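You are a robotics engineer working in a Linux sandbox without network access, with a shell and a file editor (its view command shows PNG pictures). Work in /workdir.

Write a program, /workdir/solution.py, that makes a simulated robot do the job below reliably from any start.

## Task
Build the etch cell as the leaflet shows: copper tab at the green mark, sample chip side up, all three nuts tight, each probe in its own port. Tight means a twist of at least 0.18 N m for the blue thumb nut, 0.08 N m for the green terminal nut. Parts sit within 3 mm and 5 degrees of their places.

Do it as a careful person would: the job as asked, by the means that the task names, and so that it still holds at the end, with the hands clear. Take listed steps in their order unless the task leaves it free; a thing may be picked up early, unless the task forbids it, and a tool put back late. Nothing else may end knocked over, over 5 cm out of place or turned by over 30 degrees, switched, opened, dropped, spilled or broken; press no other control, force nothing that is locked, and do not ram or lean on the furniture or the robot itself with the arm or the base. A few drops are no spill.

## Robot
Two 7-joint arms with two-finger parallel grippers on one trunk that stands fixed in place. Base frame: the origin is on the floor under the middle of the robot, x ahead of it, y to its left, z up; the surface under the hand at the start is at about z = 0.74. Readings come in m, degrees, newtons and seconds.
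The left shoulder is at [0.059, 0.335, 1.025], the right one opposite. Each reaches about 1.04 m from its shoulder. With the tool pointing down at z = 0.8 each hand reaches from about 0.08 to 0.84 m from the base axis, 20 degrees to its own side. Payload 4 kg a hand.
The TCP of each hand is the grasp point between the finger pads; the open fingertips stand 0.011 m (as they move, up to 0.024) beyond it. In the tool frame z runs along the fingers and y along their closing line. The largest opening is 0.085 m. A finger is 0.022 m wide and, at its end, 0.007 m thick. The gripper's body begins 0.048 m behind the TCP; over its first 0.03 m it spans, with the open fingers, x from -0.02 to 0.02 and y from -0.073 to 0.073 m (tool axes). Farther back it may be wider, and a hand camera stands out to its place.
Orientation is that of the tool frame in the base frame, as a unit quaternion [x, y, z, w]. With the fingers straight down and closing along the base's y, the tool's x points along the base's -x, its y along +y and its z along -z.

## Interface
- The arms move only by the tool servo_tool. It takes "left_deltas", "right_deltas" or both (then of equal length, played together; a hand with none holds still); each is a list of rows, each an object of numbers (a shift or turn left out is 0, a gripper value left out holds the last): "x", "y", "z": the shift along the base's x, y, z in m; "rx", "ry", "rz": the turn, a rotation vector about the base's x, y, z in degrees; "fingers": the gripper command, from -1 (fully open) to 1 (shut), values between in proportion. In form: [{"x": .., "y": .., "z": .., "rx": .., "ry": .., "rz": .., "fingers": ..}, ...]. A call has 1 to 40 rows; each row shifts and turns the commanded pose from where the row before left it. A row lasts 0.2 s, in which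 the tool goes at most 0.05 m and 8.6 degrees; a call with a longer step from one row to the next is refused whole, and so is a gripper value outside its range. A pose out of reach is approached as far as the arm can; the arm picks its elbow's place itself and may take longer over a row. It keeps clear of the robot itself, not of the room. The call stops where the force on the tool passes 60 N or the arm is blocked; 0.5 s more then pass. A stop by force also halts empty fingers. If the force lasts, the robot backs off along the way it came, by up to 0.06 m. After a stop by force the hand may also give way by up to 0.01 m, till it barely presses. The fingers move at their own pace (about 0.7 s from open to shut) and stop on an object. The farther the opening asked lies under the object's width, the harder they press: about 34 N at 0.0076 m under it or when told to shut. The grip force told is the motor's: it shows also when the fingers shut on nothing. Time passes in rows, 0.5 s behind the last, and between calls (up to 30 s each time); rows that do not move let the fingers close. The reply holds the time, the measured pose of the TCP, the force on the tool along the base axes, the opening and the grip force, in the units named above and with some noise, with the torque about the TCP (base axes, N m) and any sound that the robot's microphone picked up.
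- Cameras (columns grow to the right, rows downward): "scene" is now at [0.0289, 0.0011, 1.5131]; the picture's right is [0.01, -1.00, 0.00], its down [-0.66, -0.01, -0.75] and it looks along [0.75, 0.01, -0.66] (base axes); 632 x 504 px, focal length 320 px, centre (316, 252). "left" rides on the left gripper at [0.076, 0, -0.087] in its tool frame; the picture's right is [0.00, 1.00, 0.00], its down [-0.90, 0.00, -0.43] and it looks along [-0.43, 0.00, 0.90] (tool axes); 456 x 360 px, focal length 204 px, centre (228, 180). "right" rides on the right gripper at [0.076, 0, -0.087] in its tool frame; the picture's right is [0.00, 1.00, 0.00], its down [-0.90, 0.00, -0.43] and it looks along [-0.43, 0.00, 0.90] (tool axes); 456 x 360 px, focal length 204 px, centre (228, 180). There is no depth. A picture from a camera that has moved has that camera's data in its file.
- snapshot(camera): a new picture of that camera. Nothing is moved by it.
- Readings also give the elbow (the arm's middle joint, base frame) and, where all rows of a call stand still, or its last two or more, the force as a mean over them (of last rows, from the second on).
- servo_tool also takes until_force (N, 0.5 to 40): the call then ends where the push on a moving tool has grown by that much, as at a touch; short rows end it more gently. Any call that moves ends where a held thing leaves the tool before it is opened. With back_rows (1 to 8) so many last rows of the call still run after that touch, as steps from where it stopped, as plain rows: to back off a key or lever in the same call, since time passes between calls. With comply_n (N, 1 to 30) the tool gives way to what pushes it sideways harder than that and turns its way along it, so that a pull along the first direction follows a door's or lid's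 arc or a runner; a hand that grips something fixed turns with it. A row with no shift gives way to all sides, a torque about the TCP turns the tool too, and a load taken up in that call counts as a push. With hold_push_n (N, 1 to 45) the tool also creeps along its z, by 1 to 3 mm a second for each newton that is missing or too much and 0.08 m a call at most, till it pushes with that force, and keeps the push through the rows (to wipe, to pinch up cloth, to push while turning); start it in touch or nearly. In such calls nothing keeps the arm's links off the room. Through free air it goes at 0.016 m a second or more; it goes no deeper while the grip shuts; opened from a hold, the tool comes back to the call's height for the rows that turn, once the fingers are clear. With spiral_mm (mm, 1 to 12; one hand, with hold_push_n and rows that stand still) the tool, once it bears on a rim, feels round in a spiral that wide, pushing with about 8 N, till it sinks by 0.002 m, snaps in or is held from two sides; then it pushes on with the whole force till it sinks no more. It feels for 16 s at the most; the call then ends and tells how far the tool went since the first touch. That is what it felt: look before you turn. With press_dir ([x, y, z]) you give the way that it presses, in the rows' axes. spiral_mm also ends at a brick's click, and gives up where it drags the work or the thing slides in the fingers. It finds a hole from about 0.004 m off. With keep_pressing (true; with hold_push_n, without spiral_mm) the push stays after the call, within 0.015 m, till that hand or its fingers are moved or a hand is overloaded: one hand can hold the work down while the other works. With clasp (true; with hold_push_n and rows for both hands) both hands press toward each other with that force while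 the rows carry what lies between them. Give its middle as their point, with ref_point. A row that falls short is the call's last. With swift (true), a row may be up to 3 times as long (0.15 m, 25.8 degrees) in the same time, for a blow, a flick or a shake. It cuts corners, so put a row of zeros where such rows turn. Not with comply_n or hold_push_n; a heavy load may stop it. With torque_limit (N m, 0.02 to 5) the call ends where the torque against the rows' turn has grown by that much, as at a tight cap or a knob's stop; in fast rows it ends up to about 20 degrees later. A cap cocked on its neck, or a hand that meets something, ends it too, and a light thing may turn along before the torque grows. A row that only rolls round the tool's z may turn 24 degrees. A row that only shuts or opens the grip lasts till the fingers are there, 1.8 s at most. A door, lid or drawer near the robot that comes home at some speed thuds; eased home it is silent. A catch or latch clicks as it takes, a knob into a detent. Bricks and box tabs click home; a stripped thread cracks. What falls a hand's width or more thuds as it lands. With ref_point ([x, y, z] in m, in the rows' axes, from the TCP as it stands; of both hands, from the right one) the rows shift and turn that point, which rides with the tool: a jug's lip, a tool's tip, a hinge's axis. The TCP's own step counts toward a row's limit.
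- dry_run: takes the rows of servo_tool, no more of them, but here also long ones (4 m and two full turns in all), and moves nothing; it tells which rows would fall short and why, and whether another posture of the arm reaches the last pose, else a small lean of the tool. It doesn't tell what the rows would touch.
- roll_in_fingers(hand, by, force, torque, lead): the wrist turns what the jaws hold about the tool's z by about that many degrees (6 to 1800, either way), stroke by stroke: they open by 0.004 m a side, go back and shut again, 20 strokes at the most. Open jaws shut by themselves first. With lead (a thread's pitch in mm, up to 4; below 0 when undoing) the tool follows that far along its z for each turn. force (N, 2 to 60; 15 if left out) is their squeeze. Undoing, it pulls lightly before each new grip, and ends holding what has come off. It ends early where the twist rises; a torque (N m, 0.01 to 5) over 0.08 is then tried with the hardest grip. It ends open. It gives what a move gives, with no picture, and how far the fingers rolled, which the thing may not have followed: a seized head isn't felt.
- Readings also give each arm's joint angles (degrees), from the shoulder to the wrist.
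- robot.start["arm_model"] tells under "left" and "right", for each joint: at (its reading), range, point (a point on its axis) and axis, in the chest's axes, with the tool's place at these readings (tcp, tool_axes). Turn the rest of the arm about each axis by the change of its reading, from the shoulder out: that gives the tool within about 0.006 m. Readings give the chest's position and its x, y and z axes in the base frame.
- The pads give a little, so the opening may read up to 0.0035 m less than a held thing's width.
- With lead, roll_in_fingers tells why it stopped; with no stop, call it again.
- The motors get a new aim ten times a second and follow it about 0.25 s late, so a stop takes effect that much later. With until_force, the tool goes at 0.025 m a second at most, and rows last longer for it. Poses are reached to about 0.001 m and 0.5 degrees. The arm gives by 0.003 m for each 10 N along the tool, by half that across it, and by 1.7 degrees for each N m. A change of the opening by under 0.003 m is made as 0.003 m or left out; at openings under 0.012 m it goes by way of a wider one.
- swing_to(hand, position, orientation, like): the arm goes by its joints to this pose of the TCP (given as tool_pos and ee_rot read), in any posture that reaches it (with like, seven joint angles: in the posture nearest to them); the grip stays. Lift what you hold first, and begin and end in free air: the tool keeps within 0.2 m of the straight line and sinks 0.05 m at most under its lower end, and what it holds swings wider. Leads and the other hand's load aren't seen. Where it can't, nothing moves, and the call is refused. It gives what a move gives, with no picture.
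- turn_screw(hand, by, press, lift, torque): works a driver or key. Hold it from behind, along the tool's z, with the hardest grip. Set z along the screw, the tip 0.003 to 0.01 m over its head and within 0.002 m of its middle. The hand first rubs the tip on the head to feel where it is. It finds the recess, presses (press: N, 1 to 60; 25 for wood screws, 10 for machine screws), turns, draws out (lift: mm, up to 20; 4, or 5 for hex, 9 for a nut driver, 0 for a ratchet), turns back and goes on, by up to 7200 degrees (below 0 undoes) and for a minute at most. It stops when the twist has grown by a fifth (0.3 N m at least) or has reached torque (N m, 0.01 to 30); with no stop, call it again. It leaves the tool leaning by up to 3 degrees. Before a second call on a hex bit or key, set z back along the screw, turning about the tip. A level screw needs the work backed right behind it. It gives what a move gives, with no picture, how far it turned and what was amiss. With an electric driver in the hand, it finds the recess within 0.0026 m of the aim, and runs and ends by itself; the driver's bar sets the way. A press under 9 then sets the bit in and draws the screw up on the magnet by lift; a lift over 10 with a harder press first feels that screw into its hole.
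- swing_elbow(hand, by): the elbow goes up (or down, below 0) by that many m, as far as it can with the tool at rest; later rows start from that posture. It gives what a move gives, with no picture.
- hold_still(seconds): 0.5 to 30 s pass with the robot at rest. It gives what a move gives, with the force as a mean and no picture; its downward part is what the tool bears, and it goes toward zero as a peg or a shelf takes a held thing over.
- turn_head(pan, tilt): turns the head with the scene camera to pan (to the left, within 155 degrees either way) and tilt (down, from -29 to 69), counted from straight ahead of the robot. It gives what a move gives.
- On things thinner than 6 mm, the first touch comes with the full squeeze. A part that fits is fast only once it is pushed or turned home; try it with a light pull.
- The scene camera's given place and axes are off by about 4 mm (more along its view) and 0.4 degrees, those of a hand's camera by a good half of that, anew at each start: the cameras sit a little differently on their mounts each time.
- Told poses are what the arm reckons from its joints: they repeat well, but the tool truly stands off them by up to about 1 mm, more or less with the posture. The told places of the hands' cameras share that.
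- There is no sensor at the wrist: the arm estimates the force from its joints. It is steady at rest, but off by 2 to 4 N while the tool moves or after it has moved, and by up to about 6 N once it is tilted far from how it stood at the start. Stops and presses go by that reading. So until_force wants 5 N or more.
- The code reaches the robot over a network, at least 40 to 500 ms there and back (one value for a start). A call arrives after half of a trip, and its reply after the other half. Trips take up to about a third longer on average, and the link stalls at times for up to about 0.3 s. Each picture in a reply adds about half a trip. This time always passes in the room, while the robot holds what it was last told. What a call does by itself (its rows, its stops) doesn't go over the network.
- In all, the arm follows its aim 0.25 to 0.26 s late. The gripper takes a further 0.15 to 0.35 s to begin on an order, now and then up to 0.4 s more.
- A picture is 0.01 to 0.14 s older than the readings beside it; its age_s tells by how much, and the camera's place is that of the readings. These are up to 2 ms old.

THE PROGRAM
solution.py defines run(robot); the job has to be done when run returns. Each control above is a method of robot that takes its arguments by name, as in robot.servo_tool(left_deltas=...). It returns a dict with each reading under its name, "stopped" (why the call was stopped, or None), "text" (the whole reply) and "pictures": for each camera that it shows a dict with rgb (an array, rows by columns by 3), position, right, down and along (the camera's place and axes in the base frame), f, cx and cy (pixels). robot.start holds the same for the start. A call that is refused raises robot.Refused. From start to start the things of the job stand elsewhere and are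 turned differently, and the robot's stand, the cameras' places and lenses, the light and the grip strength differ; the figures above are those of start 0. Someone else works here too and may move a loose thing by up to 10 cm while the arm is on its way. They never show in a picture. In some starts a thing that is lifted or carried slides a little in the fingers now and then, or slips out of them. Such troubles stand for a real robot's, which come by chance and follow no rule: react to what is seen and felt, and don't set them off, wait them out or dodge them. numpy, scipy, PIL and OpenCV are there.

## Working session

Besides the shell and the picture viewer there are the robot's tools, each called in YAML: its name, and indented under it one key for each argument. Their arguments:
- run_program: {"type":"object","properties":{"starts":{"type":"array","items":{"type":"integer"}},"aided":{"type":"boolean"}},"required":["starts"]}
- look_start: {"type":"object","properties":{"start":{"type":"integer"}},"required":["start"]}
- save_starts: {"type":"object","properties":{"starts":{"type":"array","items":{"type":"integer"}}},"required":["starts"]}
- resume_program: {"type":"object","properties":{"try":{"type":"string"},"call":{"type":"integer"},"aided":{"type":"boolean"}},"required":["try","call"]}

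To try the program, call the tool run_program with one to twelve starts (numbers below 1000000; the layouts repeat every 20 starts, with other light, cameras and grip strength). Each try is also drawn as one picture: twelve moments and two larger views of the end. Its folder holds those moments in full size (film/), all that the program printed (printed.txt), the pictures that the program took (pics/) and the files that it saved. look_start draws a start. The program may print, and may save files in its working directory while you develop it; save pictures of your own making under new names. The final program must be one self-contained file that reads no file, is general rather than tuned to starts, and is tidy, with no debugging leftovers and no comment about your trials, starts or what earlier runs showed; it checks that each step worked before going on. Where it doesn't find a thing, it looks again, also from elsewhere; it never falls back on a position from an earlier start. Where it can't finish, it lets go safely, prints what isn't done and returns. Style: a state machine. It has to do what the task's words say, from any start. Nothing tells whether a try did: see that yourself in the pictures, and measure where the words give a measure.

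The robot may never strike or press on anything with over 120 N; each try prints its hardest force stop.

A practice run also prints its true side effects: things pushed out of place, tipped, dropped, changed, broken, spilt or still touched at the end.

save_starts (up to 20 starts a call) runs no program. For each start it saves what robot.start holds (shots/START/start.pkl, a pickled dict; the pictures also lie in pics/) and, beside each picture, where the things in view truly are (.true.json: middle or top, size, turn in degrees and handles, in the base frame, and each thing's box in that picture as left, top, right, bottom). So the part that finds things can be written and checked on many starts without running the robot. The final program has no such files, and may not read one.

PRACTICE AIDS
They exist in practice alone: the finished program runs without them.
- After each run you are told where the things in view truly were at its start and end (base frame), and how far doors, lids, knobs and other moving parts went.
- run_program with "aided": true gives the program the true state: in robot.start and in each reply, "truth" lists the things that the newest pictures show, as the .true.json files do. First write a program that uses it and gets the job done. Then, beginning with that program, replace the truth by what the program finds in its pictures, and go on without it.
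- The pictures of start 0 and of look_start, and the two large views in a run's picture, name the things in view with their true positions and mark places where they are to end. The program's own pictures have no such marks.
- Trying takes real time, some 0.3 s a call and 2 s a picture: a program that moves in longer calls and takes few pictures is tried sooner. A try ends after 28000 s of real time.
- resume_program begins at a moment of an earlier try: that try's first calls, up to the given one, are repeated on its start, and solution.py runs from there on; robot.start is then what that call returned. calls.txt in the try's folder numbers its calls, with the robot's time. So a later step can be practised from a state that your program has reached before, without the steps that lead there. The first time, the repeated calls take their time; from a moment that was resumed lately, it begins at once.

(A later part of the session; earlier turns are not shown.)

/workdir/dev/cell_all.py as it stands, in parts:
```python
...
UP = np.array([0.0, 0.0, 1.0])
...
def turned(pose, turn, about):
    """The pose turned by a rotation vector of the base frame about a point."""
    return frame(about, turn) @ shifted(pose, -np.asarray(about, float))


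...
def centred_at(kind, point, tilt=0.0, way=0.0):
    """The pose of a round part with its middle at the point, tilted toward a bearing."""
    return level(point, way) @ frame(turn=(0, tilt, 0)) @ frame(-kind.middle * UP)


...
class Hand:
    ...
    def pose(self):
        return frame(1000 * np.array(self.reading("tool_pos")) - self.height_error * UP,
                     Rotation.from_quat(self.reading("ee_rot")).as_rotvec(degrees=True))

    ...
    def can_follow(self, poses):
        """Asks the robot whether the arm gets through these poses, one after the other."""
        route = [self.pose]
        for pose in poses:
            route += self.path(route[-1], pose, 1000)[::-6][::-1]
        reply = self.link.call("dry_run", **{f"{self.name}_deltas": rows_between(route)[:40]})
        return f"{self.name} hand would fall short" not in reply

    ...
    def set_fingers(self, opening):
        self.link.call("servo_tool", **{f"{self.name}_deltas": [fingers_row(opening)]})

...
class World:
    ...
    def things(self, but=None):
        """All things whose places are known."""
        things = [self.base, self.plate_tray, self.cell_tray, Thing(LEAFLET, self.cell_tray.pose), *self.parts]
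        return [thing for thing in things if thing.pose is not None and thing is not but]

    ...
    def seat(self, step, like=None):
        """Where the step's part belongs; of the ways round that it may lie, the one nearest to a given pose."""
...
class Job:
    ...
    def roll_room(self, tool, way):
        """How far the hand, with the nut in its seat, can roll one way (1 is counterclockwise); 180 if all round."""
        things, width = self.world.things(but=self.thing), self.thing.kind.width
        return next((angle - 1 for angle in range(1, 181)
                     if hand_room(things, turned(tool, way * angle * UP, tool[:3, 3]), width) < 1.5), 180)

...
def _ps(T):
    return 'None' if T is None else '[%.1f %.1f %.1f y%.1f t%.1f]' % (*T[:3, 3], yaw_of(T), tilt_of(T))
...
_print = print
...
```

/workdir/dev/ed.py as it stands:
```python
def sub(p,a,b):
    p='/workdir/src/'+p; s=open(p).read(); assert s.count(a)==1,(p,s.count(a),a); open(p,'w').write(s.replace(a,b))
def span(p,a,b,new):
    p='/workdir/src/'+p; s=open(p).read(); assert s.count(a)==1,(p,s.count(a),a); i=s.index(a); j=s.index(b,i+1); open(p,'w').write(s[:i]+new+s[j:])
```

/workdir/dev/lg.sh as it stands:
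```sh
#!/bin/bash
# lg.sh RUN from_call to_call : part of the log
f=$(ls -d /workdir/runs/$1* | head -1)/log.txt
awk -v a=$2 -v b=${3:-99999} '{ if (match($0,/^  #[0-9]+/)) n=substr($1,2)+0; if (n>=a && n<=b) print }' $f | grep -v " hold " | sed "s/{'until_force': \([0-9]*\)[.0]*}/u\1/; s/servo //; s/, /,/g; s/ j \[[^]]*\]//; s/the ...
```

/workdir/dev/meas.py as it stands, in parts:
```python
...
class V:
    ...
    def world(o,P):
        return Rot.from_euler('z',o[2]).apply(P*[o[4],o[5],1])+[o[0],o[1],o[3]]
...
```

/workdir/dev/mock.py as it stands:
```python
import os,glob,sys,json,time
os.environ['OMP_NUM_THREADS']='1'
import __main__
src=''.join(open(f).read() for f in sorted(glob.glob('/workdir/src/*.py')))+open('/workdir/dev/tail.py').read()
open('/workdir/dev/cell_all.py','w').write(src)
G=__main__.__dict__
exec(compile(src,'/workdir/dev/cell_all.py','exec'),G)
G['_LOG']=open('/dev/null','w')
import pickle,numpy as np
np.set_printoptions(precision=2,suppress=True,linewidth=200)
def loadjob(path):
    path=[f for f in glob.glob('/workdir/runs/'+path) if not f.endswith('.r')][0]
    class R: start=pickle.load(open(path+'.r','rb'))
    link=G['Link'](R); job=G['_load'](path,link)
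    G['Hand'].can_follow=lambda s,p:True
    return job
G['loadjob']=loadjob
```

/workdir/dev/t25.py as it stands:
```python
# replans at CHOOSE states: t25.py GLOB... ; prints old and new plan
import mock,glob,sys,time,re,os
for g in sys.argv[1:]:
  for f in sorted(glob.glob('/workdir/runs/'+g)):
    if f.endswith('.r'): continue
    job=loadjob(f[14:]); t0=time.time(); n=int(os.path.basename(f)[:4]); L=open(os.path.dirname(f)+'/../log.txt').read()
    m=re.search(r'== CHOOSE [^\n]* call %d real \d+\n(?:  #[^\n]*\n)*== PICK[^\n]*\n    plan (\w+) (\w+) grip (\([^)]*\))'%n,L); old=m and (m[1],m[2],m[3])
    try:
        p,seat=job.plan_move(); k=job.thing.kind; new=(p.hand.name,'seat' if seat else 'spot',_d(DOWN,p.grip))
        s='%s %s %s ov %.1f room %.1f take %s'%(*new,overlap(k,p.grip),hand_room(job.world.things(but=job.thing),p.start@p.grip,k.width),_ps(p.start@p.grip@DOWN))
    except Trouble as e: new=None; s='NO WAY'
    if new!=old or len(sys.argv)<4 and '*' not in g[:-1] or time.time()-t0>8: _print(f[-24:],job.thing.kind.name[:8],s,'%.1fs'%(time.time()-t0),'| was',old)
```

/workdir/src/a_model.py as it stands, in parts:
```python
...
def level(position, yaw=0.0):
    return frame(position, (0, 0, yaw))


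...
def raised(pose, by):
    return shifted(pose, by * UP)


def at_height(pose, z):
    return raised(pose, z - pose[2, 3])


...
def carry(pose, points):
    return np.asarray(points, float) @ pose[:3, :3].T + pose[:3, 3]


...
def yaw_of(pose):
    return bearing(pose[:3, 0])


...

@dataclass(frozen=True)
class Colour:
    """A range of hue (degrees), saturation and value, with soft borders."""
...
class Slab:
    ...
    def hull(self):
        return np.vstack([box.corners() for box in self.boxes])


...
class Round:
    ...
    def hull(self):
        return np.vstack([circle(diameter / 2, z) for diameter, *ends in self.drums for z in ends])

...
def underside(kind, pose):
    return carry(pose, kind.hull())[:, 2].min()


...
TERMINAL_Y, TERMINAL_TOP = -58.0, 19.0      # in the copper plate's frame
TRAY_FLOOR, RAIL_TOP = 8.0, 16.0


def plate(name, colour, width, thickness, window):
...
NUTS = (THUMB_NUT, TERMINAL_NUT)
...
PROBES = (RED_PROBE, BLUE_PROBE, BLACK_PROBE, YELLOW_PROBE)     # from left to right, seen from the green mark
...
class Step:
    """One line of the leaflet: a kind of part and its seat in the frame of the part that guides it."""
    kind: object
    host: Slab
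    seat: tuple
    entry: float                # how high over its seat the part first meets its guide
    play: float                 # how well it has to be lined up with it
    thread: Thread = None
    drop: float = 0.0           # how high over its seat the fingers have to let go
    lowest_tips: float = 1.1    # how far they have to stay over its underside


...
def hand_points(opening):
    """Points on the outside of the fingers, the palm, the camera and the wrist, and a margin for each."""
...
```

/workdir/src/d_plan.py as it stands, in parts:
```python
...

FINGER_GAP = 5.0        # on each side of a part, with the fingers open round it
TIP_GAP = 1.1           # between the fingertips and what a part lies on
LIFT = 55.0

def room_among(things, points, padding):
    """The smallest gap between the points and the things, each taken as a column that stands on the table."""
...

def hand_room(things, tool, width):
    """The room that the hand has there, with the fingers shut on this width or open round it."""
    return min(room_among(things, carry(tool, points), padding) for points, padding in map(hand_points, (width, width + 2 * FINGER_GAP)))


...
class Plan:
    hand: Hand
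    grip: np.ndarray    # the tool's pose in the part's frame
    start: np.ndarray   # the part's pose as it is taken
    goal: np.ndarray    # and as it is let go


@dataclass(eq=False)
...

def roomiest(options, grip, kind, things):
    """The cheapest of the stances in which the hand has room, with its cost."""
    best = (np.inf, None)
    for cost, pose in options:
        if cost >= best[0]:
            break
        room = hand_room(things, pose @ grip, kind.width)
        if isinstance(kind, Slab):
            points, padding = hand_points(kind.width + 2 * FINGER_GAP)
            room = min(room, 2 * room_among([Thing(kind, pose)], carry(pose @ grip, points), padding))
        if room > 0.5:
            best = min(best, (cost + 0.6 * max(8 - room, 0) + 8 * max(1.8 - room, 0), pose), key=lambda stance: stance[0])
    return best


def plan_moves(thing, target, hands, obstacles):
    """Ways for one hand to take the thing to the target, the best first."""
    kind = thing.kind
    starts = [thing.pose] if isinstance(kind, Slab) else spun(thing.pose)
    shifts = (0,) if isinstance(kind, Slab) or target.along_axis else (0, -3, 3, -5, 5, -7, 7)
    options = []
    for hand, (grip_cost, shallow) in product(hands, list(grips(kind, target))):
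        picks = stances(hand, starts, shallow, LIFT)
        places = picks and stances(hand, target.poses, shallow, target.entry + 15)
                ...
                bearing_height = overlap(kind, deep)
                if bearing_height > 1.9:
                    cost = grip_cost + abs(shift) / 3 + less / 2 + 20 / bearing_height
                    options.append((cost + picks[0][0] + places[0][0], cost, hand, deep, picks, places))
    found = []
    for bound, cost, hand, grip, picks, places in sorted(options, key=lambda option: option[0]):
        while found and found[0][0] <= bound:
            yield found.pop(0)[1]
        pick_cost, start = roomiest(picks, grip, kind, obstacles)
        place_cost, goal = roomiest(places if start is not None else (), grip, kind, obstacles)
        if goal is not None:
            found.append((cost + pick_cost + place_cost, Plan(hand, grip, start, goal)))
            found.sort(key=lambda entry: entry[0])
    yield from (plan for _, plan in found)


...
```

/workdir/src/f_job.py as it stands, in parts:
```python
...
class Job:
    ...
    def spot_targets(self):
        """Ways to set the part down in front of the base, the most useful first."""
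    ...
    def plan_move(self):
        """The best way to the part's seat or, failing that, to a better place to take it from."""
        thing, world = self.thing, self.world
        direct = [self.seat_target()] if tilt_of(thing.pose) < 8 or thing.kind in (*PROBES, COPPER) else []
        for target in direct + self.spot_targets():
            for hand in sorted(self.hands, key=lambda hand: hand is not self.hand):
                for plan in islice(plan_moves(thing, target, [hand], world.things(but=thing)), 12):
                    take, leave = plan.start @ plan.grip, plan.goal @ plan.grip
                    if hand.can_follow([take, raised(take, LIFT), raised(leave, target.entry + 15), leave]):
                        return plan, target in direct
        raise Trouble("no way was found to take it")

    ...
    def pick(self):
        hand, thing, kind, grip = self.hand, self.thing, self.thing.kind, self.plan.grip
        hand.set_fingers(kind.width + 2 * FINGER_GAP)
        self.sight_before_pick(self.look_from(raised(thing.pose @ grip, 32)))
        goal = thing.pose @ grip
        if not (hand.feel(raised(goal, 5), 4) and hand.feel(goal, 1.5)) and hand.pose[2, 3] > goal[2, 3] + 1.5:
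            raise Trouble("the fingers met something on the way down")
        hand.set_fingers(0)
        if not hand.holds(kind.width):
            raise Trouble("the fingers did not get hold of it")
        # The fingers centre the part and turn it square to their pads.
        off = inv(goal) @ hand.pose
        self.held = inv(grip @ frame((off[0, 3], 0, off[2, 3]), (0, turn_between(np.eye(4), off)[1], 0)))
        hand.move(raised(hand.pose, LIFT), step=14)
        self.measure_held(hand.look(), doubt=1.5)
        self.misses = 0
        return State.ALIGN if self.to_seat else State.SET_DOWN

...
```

```bash
cd /workdir/dev; python3 - <<'EOF'
from ed import *
sub('d_plan.py','''FINGER_GAP = 5.0        # on each side of a part, with the fingers open round it
TIP_GAP = 1.1           # between the fingertips and what a part lies on
''','''FINGER_GAP = 5.0        # on each side of a part, with the fingers open round it
CRAMPED_GAP = 3.0       # where there is no room for more
''')
sub('a_model.py','''TRAY_FLOOR, RAIL_TOP = 8.0, 16.0
''','''TRAY_FLOOR, RAIL_TOP = 8.0, 16.0
TIP_GAP = 0.7                               # between the fingertips and what a part lies on
''')
sub('a_model.py','lowest_tips: float = 1.1    # how far they have to stay over its underside','lowest_tips: float = TIP_GAP    # how far they have to stay over its underside')
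span('d_plan.py','def hand_room(','@dataclass\nclass Plan','''def hand_room(things, tool, width, gap=FINGER_GAP):
    """The room that the hand has there, with the fingers shut on this width or open round it."""
    return min(room_among(things, carry(tool, points), padding) for points, padding in map(hand_points, (width, width + 2 * gap)))


''')
sub('d_plan.py','''    goal: np.ndarray    # and as it is let go
''','''    goal: np.ndarray    # and as it is let go
    gap: float          # between each open finger and the part
''')
sub('d_plan.py','def roomiest(options, grip, kind, things):','def roomiest(options, grip, kind, things, gap=FINGER_GAP):')
sub('d_plan.py','room = hand_room(things, pose @ grip, kind.width)','room = hand_room(things, pose @ grip, kind.width, gap)')
sub('d_plan.py','points, padding = hand_points(kind.width + 2 * FINGER_GAP)','points, padding = hand_points(kind.width + 2 * gap)')
sub('d_plan.py','def plan_moves(thing, target, hands, obstacles):','def plan_moves(thing, target, hands, obstacles, gap=FINGER_GAP):')
sub('d_plan.py','roomiest(picks, grip, kind, obstacles)','roomiest(picks, grip, kind, obstacles, gap)')
sub('d_plan.py','Plan(hand, grip, start, goal)','Plan(hand, grip, start, goal, gap)')
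sub('f_job.py','''        for target in direct + self.spot_targets():
            for hand in sorted(self.hands, key=lambda hand: hand is not self.hand):
                for plan in islice(plan_moves(thing, target, [hand], world.things(but=thing)), 12):
                    take, leave = plan.start @ plan.grip, plan.goal @ plan.grip
                    if hand.can_follow([take, raised(take, LIFT), raised(leave, target.entry + 15), leave]):
                        return plan, target in direct
''','''        hands = sorted(self.hands, key=lambda hand: hand is not self.hand)
        for gap, target, hand in product((FINGER_GAP, CRAMPED_GAP), direct + self.spot_targets(), hands):
            for plan in islice(plan_moves(thing, target, [hand], world.things(but=thing), gap), 12):
                take, leave = plan.start @ plan.grip, plan.goal @ plan.grip
                if hand.can_follow([take, raised(take, LIFT), raised(leave, target.entry + 15), leave]):
                    return plan, target in direct
''')
sub('f_job.py','''        hand.set_fingers(kind.width + 2 * FINGER_GAP)
        self.sight_before_pick''','''        hand.set_fingers(kind.width + 2 * self.plan.gap)
        self.sight_before_pick''')
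EOF
sed -i 's/p.start@p.grip,k.width)/p.start@p.grip,k.width,p.gap)/' t25.py
python3 t25.py '021_start52/states/0230_CH*' '021_start57/states/0301_CH*';  python3 t25.py '021_start57/states/0326_CH*' '021_start50/states/0306_CH*'
cat > t27.py <<'EOF'
# random landings: how often does the planner find no way?  t27.py part
import mock,glob,sys,time,collections
rng=np.random.default_rng(int(sys.argv[1])); R=collections.defaultdict(list); out=[]
files=[f for s in (41,43,49,50,58) for f in sorted(glob.glob('/workdir/runs/021_start%d/states/*_PICK'%s))]
for f in files[int(sys.argv[1])::2]:
  for rep in range(3):
    job=loadjob(f[14:]); th=job.thing; k=th.kind; W=job.world
    if not job.to_seat: break
    a,b=th.pose[:3,3],W.seat(job.step)[:3,3]; obs=W.things(but=th)
    for _ in range(300):
        p=a+(b-a)*rng.uniform(.1,.9)+np.append(rng.normal(0,25,2),0); ok=False
        for z in (740,748,756,760):
            if isinstance(k,Slab): P=level((p[0],p[1],z),yaw_of(th.pose)+rng.normal(0,30)); pts=np.vstack([np.array(list(product(np.linspace(-1,1,25)*bx.length/2+bx.x,np.linspace(-1,1,7)*bx.width/2+bx.y,(bx.bottom,)))) for bx in k.boxes])
            elif k in PROBES or (k in NUTS and rep==0): P=centred_at(k,(p[0],p[1],z+k.width/2),90,rng.uniform(0,360)); pts=k.hull()
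            else: P=level((p[0],p[1],z)); pts=k.hull()
            Q=carry(P,pts)
            if room_among(obs,Q+[0,0,.6],np.zeros(len(Q)))>0:
                ok= z==740 or (room_among(obs,carry(P,pts*[.3,.3,1])-[0,0,.4],np.zeros(len(Q)))<=0) or isinstance(k,Slab); break
        if ok: break
    else: continue
    th.pose=P; t0=time.time(); res='NO'
    for i in range(4):
        try: pl,seat=job.plan_move()
        except Trouble: break
        if seat: res='ok%d'%i; break
        th.pose=at_height(pl.goal,pl.goal[2,3]-(underside(k,pl.goal)-740)); job.hand=pl.hand
    R[k.name if k not in PROBES else 'probe'].append(res)
    if res=='NO': _print(f[-27:],k.name,_ps(P),'at',i,[o.kind.name for o in obs if room_among([o],Q+[0,0,.6],np.zeros(len(Q)))<15],'%.0fs'%(time.time()-t0),flush=True)
for k,v in R.items(): _print(k,dict(collections.Counter(v)))
EOF
(timeout 570 python3 t27.py 0 > /tmp/a0 2>&1 &  timeout 570 python3 t27.py 1 > /tmp/a1 2>&1; wait); cat /tmp/a0 /tmp/a1
```

```text
art52/states/0230_CHOOSE black se left spot (-16.78 0.00 -24.05 | 0.0 12.5 0.0) ov 1.9 room 20.0 take [734.0 118.5 780.9 y132.0 t16.8] 0.1s | was None
art57/states/0301_CHOOSE orange r right seat (-7.01 0.00 -25.21 | 0.0 5.0 0.0) ov 2.9 room 1.0 take [763.6 -300.1 773.2 y-90.0 t5.0] 4.7s | was ('right', 'seat', '(-0.00 0.00 -26.74 | 0.0 0.0 0.0)')
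art57/states/0326_CHOOSE orange r NO WAY 3.9s | was None
art50/states/0306_CHOOSE orange r right seat (-4.12 0.00 -25.89 | 0.0 10.0 0.0) ov 2.4 room 2.0 take [760.5 -398.3 773.9 y-90.0 t10.0] 1.6s | was ('right', 'seat', '(-4.19 0.00 -26.29 | 0.0 10.0 0.0)')
21_start41/states/0783_PICK yellow probe [678.0 -148.9 747.0 y-4.7 t90.0] at 0 ['base', 'cell tray'] 5s
21_start41/states/0783_PICK yellow probe [793.7 -161.3 747.0 y172.6 t90.0] at 0 ['base', 'cell tray'] 8s
21_start41/states/0783_PICK yellow probe [782.2 -168.2 747.0 y178.6 t90.0] at 0 ['cell tray'] 6s
21_start41/states/0867_PICK blue probe [816.7 -134.4 747.0 y-92.3 t90.0] at 0 ['leaflet'] 1s
21_start41/states/0867_PICK blue probe [808.3 -165.6 747.0 y178.0 t90.0] at 0 ['base', 'cell tray'] 6s
21_start41/states/0867_PICK blue probe [794.6 -99.6 747.0 y-125.5 t90.0] at 0 ['base', 'cell tray'] 3s
21_start43/states/0439_PICK blue thumb nut [615.4 -172.3 753.2 y72.7 t90.0] at 0 ['base', 'cell tray', 'grey lid'] 11s
21_start43/states/0804_PICK black probe [776.2 -145.9 747.0 y-164.8 t90.0] at 0 ['base', 'cell tray'] 6s
21_start43/states/0804_PICK black probe [749.0 -164.5 747.0 y179.4 t90.0] at 0 ['base', 'cell tray'] 8s
21_start43/states/0876_PICK blue probe [786.7 -155.4 747.0 y139.7 t90.0] at 0 ['base'] 7s
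21_start49/states/0827_PICK yellow probe [568.0 -176.6 747.0 y-34.4 t90.0] at 0 ['base', 'cell tray'] 8s
21_start49/states/0827_PICK yellow probe [741.8 -188.2 747.0 y-155.3 t90.0] at 0 ['cell tray'] 4s
21_start49/states/0827_PICK yellow probe [627.6 -191.7 747.0 y-0.4 t90.0] at 0 ['base'] 4s
21_start49/states/0896_PICK black probe [638.8 -200.2 747.0 y-4.7 t90.0] at 0 ['base', 'cell tray'] 4s
21_start49/states/0896_PICK black probe [736.2 -198.0 747.0 y-170.3 t90.0] at 0 ['base', 'cell tray'] 5s
21_start49/states/0896_PICK black probe [774.4 -178.3 747.0 y-149.4 t90.0] at 0 ['base', 'cell tray'] 3s
21_start49/states/0974_PICK red probe [773.0 -189.6 747.0 y-176.0 t90.0] at 0 ['base'] 5s
21_start49/states/0974_PICK red probe [648.8 -209.1 747.0 y-3.6 t90.0] at 0 ['cell tray'] 3s
21_start50/states/0790_PICK yellow probe [798.3 -170.7 747.0 y-84.8 t90.0] at 0 ['cell tray'] 1s
21_start50/states/0790_PICK yellow probe [797.6 -143.6 747.0 y-169.0 t90.0] at 0 ['base', 'cell tray'] 5s
21_start50/states/0790_PICK yellow probe [803.1 -127.6 747.0 y-150.6 t90.0] at 0 ['base', 'cell tray'] 3s
21_start50/states/0877_PICK blue probe [821.2 -174.2 747.0 y165.5 t90.0] at 0 ['base', 'cell tray', 'leaflet'] 8s
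21_start50/states/0877_PICK blue probe [702.9 -151.3 747.0 y-9.3 t90.0] at 0 ['base', 'cell tray'] 5s
21_start50/states/0877_PICK blue probe [819.8 -156.5 747.0 y-172.0 t90.0] at 0 ['base', 'cell tray', 'leaflet'] 5s
21_start58/states/0062_PICK copper plate [622.7 277.0 760.0 y-91.2 t0.0] at 0 ['beige sample plate'] 2s
21_start58/states/0783_PICK yellow probe [733.1 -50.0 747.0 y93.4 t90.0] at 0 ['base'] 4s
21_start58/states/0783_PICK yellow probe [743.3 1.3 747.0 y-115.5 t90.0] at 0 ['base', 'cell tray'] 4s
21_start58/states/0783_PICK yellow probe [801.2 -211.8 747.0 y74.7 t90.0] at 0 ['cell tray', 'leaflet'] 1s
21_start58/states/0867_PICK blue probe [770.2 -10.7 747.0 y-127.9 t90.0] at 0 ['base', 'cell tray'] 3s
21_start58/states/0867_PICK blue probe [752.7 33.3 747.0 y-114.8 t90.0] at 0 ['base'] 3s
copper plate {'ok0': 14, 'NO': 1}
purple chip sample {'ok0': 12}
black seal plate {'ok0': 6}
orange ring {'ok0': 15}
blue thumb nut {'ok2': 1, 'ok0': 12, 'NO': 1, 'ok1': 4}
green terminal nut {'ok1': 3, 'ok0': 8, 'ok2': 1}
probe {'NO': 28, 'ok0': 2, 'ok1': 2}
white cell body {'ok0': 12}
grey lid {'ok0': 6}
beige sample plate {'ok0': 3}
21_start41/states/0822_PICK black probe [771.0 -59.5 747.0 y-101.1 t90.0] at 0 ['base'] 3s
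21_start41/states/0822_PICK black probe [779.9 -157.7 747.0 y109.8 t90.0] at 0 ['base'] 3s
21_start41/states/0822_PICK black probe [836.2 -326.8 747.0 y113.5 t90.0] at 0 ['cell tray'] 2s
21_start41/states/0915_PICK red probe [766.2 -135.7 747.0 y-159.4 t90.0] at 0 ['base', 'cell tray'] 5s
21_start41/states/0915_PICK red probe [746.2 -157.0 747.0 y-173.6 t90.0] at 0 ['base', 'cell tray'] 6s
21_start43/states/0759_PICK yellow probe [737.4 -98.7 747.0 y-90.0 t90.0] at 0 ['base', 'cell tray'] 4s
21_start43/states/0759_PICK yellow probe [748.6 -166.2 747.0 y88.2 t90.0] at 0 ['base', 'cell tray'] 3s
21_start43/states/0828_PICK black probe [778.1 -116.1 747.0 y-139.6 t90.0] at 0 ['base', 'cell tray'] 4s
21_start43/states/0918_PICK red probe [677.9 -170.0 747.0 y3.5 t90.0] at 0 ['base', 'cell tray'] 3s
21_start43/states/0918_PICK red probe [781.7 -125.2 747.0 y-142.3 t90.0] at 0 ['base', 'cell tray'] 4s
21_start43/states/0918_PICK red probe [800.5 -186.7 747.0 y153.4 t90.0] at 0 ['base', 'cell tray'] 7s
21_start49/states/0305_PICK orange ring [632.7 -241.7 748.0 y0.0 t0.0] at 0 ['cell tray', 'grey lid'] 10s
21_start49/states/0469_PICK blue thumb nut [621.3 -204.5 753.2 y175.4 t90.0] at 0 ['base', 'cell tray', 'grey lid'] 15s
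21_start49/states/0803_PICK yellow probe [665.3 -187.0 747.0 y-18.9 t90.0] at 0 ['base', 'cell tray'] 4s
21_start49/states/0803_PICK yellow probe [679.0 -212.4 747.0 y16.6 t90.0] at 0 ['base', 'cell tray'] 2s
21_start49/states/0803_PICK yellow probe [666.8 -207.1 747.0 y0.9 t90.0] at 0 ['cell tray'] 3s
21_start49/states/0851_PICK yellow probe [773.3 -191.1 747.0 y-173.9 t90.0] at 0 ['base'] 5s
21_start49/states/0851_PICK yellow probe [627.7 -190.4 747.0 y-5.4 t90.0] at 0 ['base'] 5s
21_start49/states/0935_PICK blue probe [782.6 -170.5 747.0 y-158.6 t90.0] at 0 ['base'] 3s
21_start49/states/0998_PICK red probe [750.8 -107.5 747.0 y-102.5 t90.0] at 0 ['base'] 3s
21_start49/states/0998_PICK red probe [755.8 -205.5 747.0 y-171.5 t90.0] at 0 ['cell tray'] 5s
21_start50/states/0838_PICK black probe [764.9 -164.5 747.0 y179.2 t90.0] at 0 ['base', 'cell tray'] 8s
21_start50/states/0838_PICK black probe [711.5 -163.7 747.0 y17.7 t90.0] at 0 ['base', 'cell tray'] 3s
21_start50/states/0838_PICK black probe [803.4 -361.4 747.0 y92.2 t90.0] at 0 ['cell tray'] 1s
21_start50/states/0925_PICK red probe [823.6 -120.3 747.0 y-151.8 t90.0] at 0 ['base', 'leaflet'] 4s
21_start50/states/0925_PICK red probe [787.4 -157.8 747.0 y-173.0 t90.0] at 0 ['base', 'cell tray'] 5s
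21_start50/states/0925_PICK red probe [748.2 -157.7 747.0 y-172.4 t90.0] at 0 ['base', 'cell tray'] 6s
21_start58/states/0822_PICK black probe [600.0 -63.8 747.0 y4.3 t90.0] at 0 ['base', 'cell tray'] 6s
21_start58/states/0822_PICK black probe [737.3 -68.1 747.0 y179.8 t90.0] at 0 ['base', 'cell tray'] 9s
beige sample plate {'ok0': 15}
purple chip sample {'ok0': 6}
white cell body {'ok0': 6}
orange ring {'ok0': 20, 'NO': 1}
blue thumb nut {'ok1': 4, 'ok0': 7, 'NO': 1}
grey lid {'ok0': 9}
probe {'NO': 27, 'ok0': 6, 'ok1': 5}
black seal plate {'ok0': 9}
green terminal nut {'ok2': 1, 'ok0': 4, 'ok1': 1}
```

```bash
cd /workdir/runs; for d in 01[0-9]* 02*; do [ -f $d/log.txt ] || continue; p=$(grep -c "^== PICK" $d/log.txt); pp=$(grep -c "^== PICK.*probe" $d/log.txt); s=$(grep "^PRINT.*\(left the tool\|no longer in the fingers\)" $d/log.txt | cut -d: -f1 | sed 's/PRINT //' | awk '{print $NF}' | tr '\n' ' '); m=$(grep "^PRINT.*no longer where" $d/log.txt | cut -d: -f1 | awk '{print $NF}' | tr '\n' ' '); [ $p -gt 2 ] && echo "$d picks $p probes $pp | slips: $s | moved: $m"; done
```

```text
010_start2 picks 3 probes 0 | slips:  | moved: 
013_start2 picks 3 probes 0 | slips:  | moved: 
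017_start2 picks 11 probes 0 | slips:  | moved: 
018_start20 picks 18 probes 4 | slips:  | moved: nut 
018_start21 picks 16 probes 0 | slips:  | moved: nut nut 
018_start22 picks 6 probes 0 | slips:  | moved: 
018_start23 picks 6 probes 0 | slips:  | moved: 
018_start25 picks 6 probes 0 | slips:  | moved: 
018_start26 picks 7 probes 0 | slips:  | moved: sample sample sample sample 
018_start35 picks 6 probes 0 | slips:  | moved: 
018_start39 picks 17 probes 5 | slips:  | moved: probe 
020_start104 picks 3 probes 0 | slips: nut  | moved: 
020_start106 picks 4 probes 0 | slips: nut nut  | moved: 
020_start110 picks 3 probes 0 | slips:  | moved: ring ring ring 
020_start112 picks 3 probes 0 | slips:  | moved: 
021_start40 picks 18 probes 6 | slips:  | moved: 
021_start41 picks 18 probes 4 | slips:  | moved: sample 
021_start43 picks 18 probes 5 | slips:  | moved: ring 
021_start44 picks 20 probes 7 | slips:  | moved: 
021_start45 picks 20 probes 7 | slips: ring  | moved: 
021_start46 picks 5 probes 0 | slips: plate  | moved: 
021_start48 picks 19 probes 6 | slips:  | moved: ring 
021_start49 picks 22 probes 7 | slips: plate body ring nut  | moved: 
021_start50 picks 18 probes 4 | slips:  | moved: nut 
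021_start52 picks 5 probes 0 | slips: plate  | moved: sample 
021_start57 picks 7 probes 0 | slips:  | moved: 
021_start58 picks 18 probes 4 | slips:  | moved: 
```

```bash
cd /workdir/dev; ./lg.sh 021_start45 474 492 230 | grep -v "edge base"; grep -h RETEST ../runs/021*/log.txt | awk '{$1="";print}' | cut -c1-150 | tail -22; cat p5.py
```

```text
  #475 t944 r n21  pos [635.6,-108.5,880.2] F [-3.5,3.0,-0.2] open 26.0 gf 21 
    edge blue thumb nut [477] q1.00 [635.3 -109.5 851.6 y-90.2 t0.2] d(0.14 -0.03 -0.00 | -0.0 0.0 -0.0)
  #478 t948 r n8 u7 pos [635.4,-107.5,853.0] F [-1.5,2.5,-1.1] open 26.0 gf 21 
== INSERT blue thumb nut call 480 real 1716
  #481 t952 r n11 u7 pos [635.0,-107.6,839.3] F [-1.7,2.4,0.1] open 26.0 gf 21 
    edge blue thumb nut [483] q1.00 [635.2 -107.9 810.7 y-90.2 t0.2] d(-0.29 -0.03 0.00 | -0.0 0.0 -0.0)
  #484 t954 r n1 u9 pos [635.2,-107.5,836.8] F [-1.5,2.4,0.6] open 26.0 gf 21 
  #485 t955 r n5 u7 pos [635.6,-107.2,834.3] F [-2.3,0.8,3.7] open 24.8 gf 21 
== TIGHTEN blue thumb nut call 485 real 1735
  REFUSED servo_tool servo_tool was refused: row 3 steps farther than a row can; nothing moved
PRINT blue thumb nut: servo_tool was refused: row 3 steps farther than a row can; nothing moved
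== RECOVER blue thumb nut call 485 real 1737
  #486 t957 r n1  pos [635.6,-107.1,831.7] F [-1.3,0.6,1.5] open 36.4 gf 0 
  #487 t958 r n3 u7 pos [635.8,-107.4,844.0] F [-1.1,0.6,1.3] open 36.4 gf 0 
  #488 t959 r n3  pos [635.5,-107.4,880.5] F [-1.3,1.5,-0.5] open 36.4 gf 0 
== NEXT_STEP blue thumb nut call 488 real 1742
== LOCATE blue thumb nut call 488 real 1742
  #489 t961 r n1  pos [635.6,-107.6,880.5] F [-1.2,1.5,-0.4] open 85.2 gf 0 
  #490 t964 r n15  pos [644.9,-104.9,916.8] F [-2.1,2.0,0.5] open 85.2 gf 0 
 0.18 1.0 the twist at the wrist rose to the torque asked for
 0.3 1.0 the twist at the wrist rose to the torque asked for
 0.18 16.0 the twist at the wrist rose to the torque asked for
 0.3 2.0 the twist at the wrist rose to the torque asked for
 0.18 2.0 the twist at the wrist rose to the torque asked for
 0.3 1.0 the twist at the wrist rose to the torque asked for
 0.18 1.0 the twist at the wrist rose to the torque asked for
 0.3 1.0 the twist at the wrist rose to the torque asked for
 0.18 2.0 the twist at the wrist rose to the torque asked for
 0.3 1.0 the twist at the wrist rose to the torque asked for
 0.18 1.0 the twist at the wrist rose to the torque asked for
 0.3 41.0 the twist at the wrist rose to the torque asked for
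 0.18 21.0 the twist at the wrist rose to the torque asked for
 0.3 1.0 the twist at the wrist rose to the torque asked for
 0.18 0.0 the twist at the wrist rose to the torque asked for
 0.3 0.0 the twist at the wrist rose to the torque asked for
 0.18 0.0 the twist at the wrist rose to the torque asked for
 0.3 11.0 the twist at the wrist rose to the torque asked for
 0.18 1.0 the twist at the wrist rose to the torque asked for
 0.3 1.0 the twist at the wrist rose to the torque asked for
 0.18 1.0 the twist at the wrist rose to the torque asked for
 0.3 1.0 the twist at the wrist rose to the torque asked for
_ns=Job.next_step; _once=[]
def _next(self):
    if len(self.done)==10 and not _once:
        _once.append(1)
        for step in STEPS[7:9]:
            self.step,self.thing=step,self.done[step]; pose=self.thing.pose
            try:
                self.reach_round_nut(); self.held=None
                for tq in (0.18,0.3):
                    r=self.link.call('roll_in_fingers',hand=self.hand.name,by=90,lead=1.25,torque=tq); self.hand.aim=None
                    _P('RETEST',tq,r['fingers rolled'],r['stopped'])
                self.release(); self.rise()
            except Trouble as e: _P('RETEST trouble',e); self.held=None
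            self.thing.pose=pose
    return _ns(self)
Job.next_step=_next
```

```bash
cd /workdir/dev; cat > t28.py <<'EOF'
import mock,glob
for f in sorted(glob.glob('/workdir/runs/021_*/states/*_TIGHTEN')):
    job=loadjob(f[14:])
    if job.held is None: continue
    hand,th=job.hand,job.thing; th.pose=hand.pose@job.held
    lowest=raised(hand.pose,(job.world.seat(job.step)-th.pose)[2,3]); r=[job.roll_room(lowest,w) for w in (1,-1)]
    who=[[o.kind.name for o in job.world.things(but=th) if hand_room([o],turned(lowest,w*(a+1)*UP,lowest[:3,3]),th.kind.width)<1.5] for w,a in zip((1,-1),r)]
    if sum(r)<360 : _print(f[18:],th.kind.name[:5],r,who,'z %.1f'%lowest[2,3])
EOF
python3 t28.py; grep -h -B3 "RETEST 0.3 90" ../runs/021*/log.txt | cut -c1-330; grep -l "RETEST 0.3 90" ../runs/021*/log.txt; awk '/== TIGHTEN blue/,/== CHECK blue/' ../runs/021_start41/log.txt | sed 's/pos.*open/open/' | cut -c1-260 | head -24
```

```text
start40/states/0524_TIGHTEN green [18, 19] [['white cell body'], ['white cell body']] z 794.8
start41/states/0553_TIGHTEN green [19, 18] [['white cell body'], ['white cell body']] z 795.1
start43/states/0514_TIGHTEN green [19, 19] [['white cell body'], ['white cell body']] z 795.0
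start44/states/0529_TIGHTEN green [14, 21] [['white cell body'], ['white cell body']] z 795.1
start45/states/0485_TIGHTEN blue  [66, 80] [['white cell body'], ['white cell body']] z 826.9
start45/states/0560_TIGHTEN green [13, 23] [['white cell body'], ['white cell body']] z 795.1
start48/states/0566_TIGHTEN green [12, 21] [['white cell body'], ['white cell body']] z 795.4
start49/states/0568_TIGHTEN green [19, 18] [['white cell body'], ['white cell body']] z 795.0
start50/states/0568_TIGHTEN green [23, 12] [['white cell body'], ['white cell body']] z 795.2
start58/states/0565_TIGHTEN green [16, 22] [['white cell body'], ['white cell body']] z 794.8
RETEST 0.18 16.0 the twist at the wrist rose to the torque asked for
  #704 t1899 roll_ r n0 {'by': 90, 'lead': 1.25, 'torque': 0.3} pos [653.5, -124.0, 824.8] F [-1.5, 1.1, 0.5] open 38.1 gf 0 j [16, 55, -5, 59, 5, 65, -42]  yaw 159 tq -0.19
      fingers rolled: 90.0 | strokes: 2
RETEST 0.3 90.0 None
../runs/021_start43/log.txt
== TIGHTEN blue thumb nut call 413 real 839
  #414 t667 servo l n1  open 36.7 gf 0 j [13, 63, -33, 46, 30, 75, 52] 
  #415 t668 servo l n2  open 36.7 gf 0 j [13, 63, -33, 46, 30, 76, 52] 
  #416 t728 roll_ l n0 {'by': 720, 'lead': 1.25, 'torque': 0.3} open 40.9 gf 0 j [18, 61, -17, 46, 16, 74, 58]  yaw 90 tq -0.01
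      fingers rolled: 720.0 | strokes: 6
  #417 t730 servo l n1  open 36.7 gf 0 j [18, 61, -17, 46, 16, 74, 58] 
  #418 t731 servo l n2  open 36.7 gf 0 j [18, 61, -17, 46, 16, 73, 58] 
  #419 t791 roll_ l n0 {'by': 720, 'lead': 1.25, 'torque': 0.3} open 40.9 gf 0 j [20, 61, -13, 46, 13, 73, 59]  yaw 90 tq 0.1
      fingers rolled: 720.0 | strokes: 6
  #420 t792 servo l n1  open 36.7 gf 0 j [19, 61, -13, 46, 13, 73, 59] 
  #421 t793 servo l n2  open 36.7 gf 0 j [19, 61, -13, 46, 13, 73, 59] 
  #422 t852 roll_ l n0 {'by': 720, 'lead': 1.25, 'torque': 0.3} open 40.9 gf 0 j [20, 61, -12, 47, 12, 73, 60]  yaw 90 tq 0.01
      fingers rolled: 720.0 | strokes: 6
  #423 t854 servo l n1  open 36.7 gf 0 j [20, 61, -12, 47, 12, 73, 60] 
  #424 t854 servo l n2  open 36.7 gf 0 j [19, 61, -13, 46, 12, 73, 60] 
  #425 t870 roll_ l n0 {'by': 720, 'lead': 1.25, 'torque': 0.3} open 40.0 gf 0 j [20, 61, -11, 46, 10, 73, 51] STOP the twist at the wrist rose to the torque asked for yaw 99 tq -0.14
      fingers rolled: 41.0 | strokes: 2
  #426 t871 servo l n1  open 36.1 gf 0 j [20, 61, -11, 46, 10, 73, 51] 
  #427 t872 servo l n3  open 36.1 gf 0 j [19, 61, -13, 47, 12, 72, 60] 
  #428 t884 roll_ l n0 {'by': 720, 'lead': 1.25, 'torque': 0.3} open 39.2 gf 0 j [19, 61, -13, 47, 12, 72, 63] STOP the twist at the wrist rose to the torque asked for yaw 87 tq -0.06
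      fingers rolled: 1.0 | strokes: 2
  #429 t885 servo l n1  open 36.1 gf 0 j [19, 61, -13, 47, 12, 72, 63] 
  #430 t886 servo l n4 {'until_force': 7.0} open 36.1 gf 0 j [19, 60, -13, 46, 12, 74, 63] 
== CHECK blue thumb nut call 430 real 1502
```

```bash
cd /workdir; ls; wc -l src/*.py; cat dev/build.sh; cat src/c_arm.py
```

```text
dev
pics
runs
shots
solution.py
src
src_bak_021
start0
  388 src/a_model.py
  607 src/b_vision.py
  199 src/c_arm.py
  165 src/d_plan.py
  191 src/e_world.py
  493 src/f_job.py
 2043 total
#!/bin/bash
# build.sh dev '{"stop":["NEXT_STEP",0]}' | build.sh final
cd /workdir
if [ "$1" = dev ]; then cat src/*.py dev/tail.py > solution.py; echo "${2:-{\}}" > dev/cfg.json; else cat src/*.py > solution.py; fi
python3 -m py_compile solution.py && rm -rf __pycache__


# ---------------------------------------------------------------------------------------------
# Moving the arms
# ---------------------------------------------------------------------------------------------

class Trouble(Exception):
    """A step did not work out."""


class Link:
    """The robot's controls and its newest readings."""

    def __init__(self, robot):
        self.robot = robot
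        self.readings = dict(robot.start)

    def call(self, control, **arguments):
        try:
            reply = getattr(self.robot, control)(**arguments)
        except self.robot.Refused as refusal:
            raise Trouble(f"{control} was refused: {refusal}") from refusal
        self.readings.update(reply)
        return reply


WRIST_BACK = 309.5      # from the TCP to the middle of the wrist
REACH = 724.0           # from the shoulder to the wrist, with the elbow still a little bent
POSTURES = {"left": [0, 45, -45, 70, 35, 75, 50], "right": [-20, 40, -60, 90, 35, 70, 50]}


def rows_between(poses):
    return [dict(zip(("x", "y", "z", "rx", "ry", "rz"),
                     map(float, (*(end[:3, 3] - start[:3, 3]) / 1000, *turn_between(start, end)))))
            for start, end in zip(poses, poses[1:])]


def fingers_row(opening):
    return {"fingers": float(np.clip(1 - 2 * opening / WIDEST, -1, 1))}


class Hand:
    def __init__(self, link, name):
        self.link, self.name = link, name
        self.side = 1 if name == "left" else -1
        shoulder = np.dot(link.readings["arm_model"][name]["point"][1], link.readings["chest axes"])
        self.shoulder = 1000 * (shoulder + link.readings["chest position"])
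        self.mount = np.zeros(6)    # the error of its camera's told place
        self.height_error = 0.0     # and of its own told height
        self.calibrated = False
        self.aim = None             # where it was last sent
        self.parked = False

    def reading(self, what):
        return self.link.readings[f"{self.name}_{what}"]

    @property
    def pose(self):
        return frame(1000 * np.array(self.reading("tool_pos")) - self.height_error * UP,
                     Rotation.from_quat(self.reading("ee_rot")).as_rotvec(degrees=True))

    @property
    def opening(self):
        return 1000 * self.reading("opening")

    def holds(self, width):
        return width - 5 < self.opening < width + 3

    def look(self):
        """Lets the arm settle and takes a picture."""
        self.link.call("hold_still", seconds=0.5)
        picture = self.link.call("snapshot", camera=self.name)["pictures"][self.name]
        return View(picture, self.pose[:3, 3], self.mount, self.opening)

    # Where the arm can go

    def arm(self, pose):
        """From the shoulder to the wrist."""
        return pose[:3, 3] - WRIST_BACK * pose[:3, 2] - self.shoulder

    def attitude(self, pose):
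        """The tool's lean as a rotation vector, and its roll: 0 with the camera toward the shoulder."""
        lean = turn_onto(-UP, pose[:3, 2])
        yaw = bearing(-(frame(turn=-lean) @ pose)[:3, 0])
        return lean, (self.side * (yaw - bearing(self.arm(pose))) + 32) % 360 - 32

    def upright(self, position, roll=90.0):
        return tool_pose(position, bearing(position - self.shoulder) + self.side * roll)

    def within_reach(self, pose):
        """The pose, drawn toward the shoulder at its height as far as need be."""
        arm = self.arm(pose)
        excess = norm(arm[:2]) - np.sqrt(max((REACH + 4) ** 2 - arm[2] ** 2, 0))
        return shifted(pose, -max(excess, 0) * heading(bearing(arm)))

    def facing(self, point, distance, roll):
        """The tool pointing down at the point from this far, and leaning outward if the arm is short of it."""
        pose = self.upright(point + distance * UP, roll) @ frame((10, 0, 0))
        lean = np.degrees(min(apart(pose, self.within_reach(pose)) / (distance + WRIST_BACK), 0.3))
        return self.within_reach(turned(pose, lean * np.cross(heading(bearing(point - self.shoulder)), UP), point))

    def path(self, start, goal, step):
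        """Poses from start to goal, eased at both ends, that don't turn the last joint through its stop."""
        def place(pose):
            lean, roll = self.attitude(pose)
            return np.array([*pose[:3, 3], *lean, bearing(self.arm(pose)) + self.side * roll])

        first, change = place(start), place(goal) - place(start)
        count = int(1.5 * max(norm(change[:3]) / step, (norm(change[3:6]) + abs(change[6])) / 8)) + 2
        shares = np.linspace(0, 1, count + 1)[1:]
        places = first + np.outer(shares ** 2 * (3 - 2 * shares), change)
        return [self.within_reach(frame(p[:3], p[3:6]) @ tool_pose((0, 0, 0), p[6])) for p in places]

    def can_follow(self, poses):
        """Asks the robot whether the arm gets through these poses, one after the other."""
        route = [self.pose]
        for pose in poses:
            route += self.path(route[-1], pose, 1000)[::-6][::-1]
        reply = self.link.call("dry_run", **{f"{self.name}_deltas": rows_between(route)[:40]})
        return f"{self.name} hand would fall short" not in reply

    # Moves

    def origin(self):
        """Where the next move counts from. The arm settles with some scatter, so a small error is only partly made up for."""
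        pose = self.pose
        if self.aim is None or norm((self.aim - pose)[:3, 3]) > 2.5:
            return pose
        return between(pose, self.aim, 0.6)

    def follow(self, route, **options):
        """Goes through these poses, a row for each; returns why it was stopped, if it was."""
        rows, self.aim, self.parked = rows_between(route), None, False
        for first in range(0, len(rows), 40):
            stopped = self.link.call("servo_tool", **{f"{self.name}_deltas": rows[first:first + 40]}, **options)["stopped"]
            if stopped:
                return stopped
        self.aim = route[-1]
        return None

    def move(self, *goals, step=45.0):
        """Goes through free air by way of these poses."""
        route = [self.origin()]
        for goal in goals:
            route += self.path(route[-1], goal, step)
        stopped = self.follow(route)
        if stopped or norm(self.pose[:3, 3] - route[-1][:3, 3]) > 5:
            raise Trouble(f"the {self.name} hand did not get where it was sent: {stopped or 'it fell short'}")

    def travel(self, goal, height, step=45.0):
        """Goes up till the TCP is at least this high, across, and down to the goal."""
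        start = self.pose
        corners = [at_height(pose, height) for pose in (start, goal) if pose[2, 3] < height - 3]
        self.move(*corners, goal, step=step)

    def feel(self, goal, step, force=7.0):
        """Goes straight to the goal in short steps; returns whether it got there without a touch."""
        start = self.origin()
        count = int(max(norm((goal - start)[:3, 3]) / step, norm(turn_between(start, goal)) / 2)) + 1
        return not self.follow([between(start, goal, share) for share in np.linspace(0, 1, count + 1)], until_force=force)

    def set_fingers(self, opening):
        self.link.call("servo_tool", **{f"{self.name}_deltas": [fingers_row(opening)]})

    def stroke(self, start, by, width, thread):
        """Takes a nut anew at start and turns it by a few degrees; returns whether it ran freely."""
        back = [between(self.origin(), start, share) for share in (0, 0.3, 0.7, 1)]
        rows = [fingers_row(width + 6), *rows_between(back), fingers_row(width - 1.5)]
        self.aim = None if self.link.call("servo_tool", **{f"{self.name}_deltas": rows})["stopped"] else start
        end = raised(turned(start, -by * UP, start[:3, 3]), -thread.pitch * by / 360)
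        return self.aim is not None and not self.follow([between(start, end, share) for share in (0, 0.2, 0.5, 0.8, 1)],
                                                        torque_limit=thread.twist)

    def screw(self, by, thread):
        """Turns a nut down by so many degrees at most; returns how far it went, and whether it became tight."""
        self.aim = None
        reply = self.link.call("roll_in_fingers", hand=self.name, by=by, lead=thread.pitch, torque=thread.twist)
        tight = "torque asked for" in (reply["stopped"] or "")
        if reply["stopped"] and not tight:
            raise Trouble(f"the screwing was stopped: {reply['stopped']}")
        return reply["fingers rolled"], tight

    def spiral(self):
        """Feels round for the hole that the held part has just missed, and lets the part down into it."""
        self.aim = None
        self.link.call("servo_tool", **{f"{self.name}_deltas": [{}] * 3}, hold_push_n=5, spiral_mm=4, press_dir=[0, 0, -1])

    def park(self):
        """Goes out of the other hand's way; if it can, by the joints and into the arm's usual posture."""
        if self.parked:
            return
        pose = tool_pose((420, self.side * 520, 980), self.side * 90)
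        try:
            self.link.call("swing_to", hand=self.name, position=(pose[:3, 3] / 1000).tolist(),
                           orientation=Rotation.from_matrix(pose[:3, :3]).as_quat().tolist(), like=POSTURES[self.name])
            self.aim = None
        except Trouble:
            self.move(pose)
        self.parked = True
```

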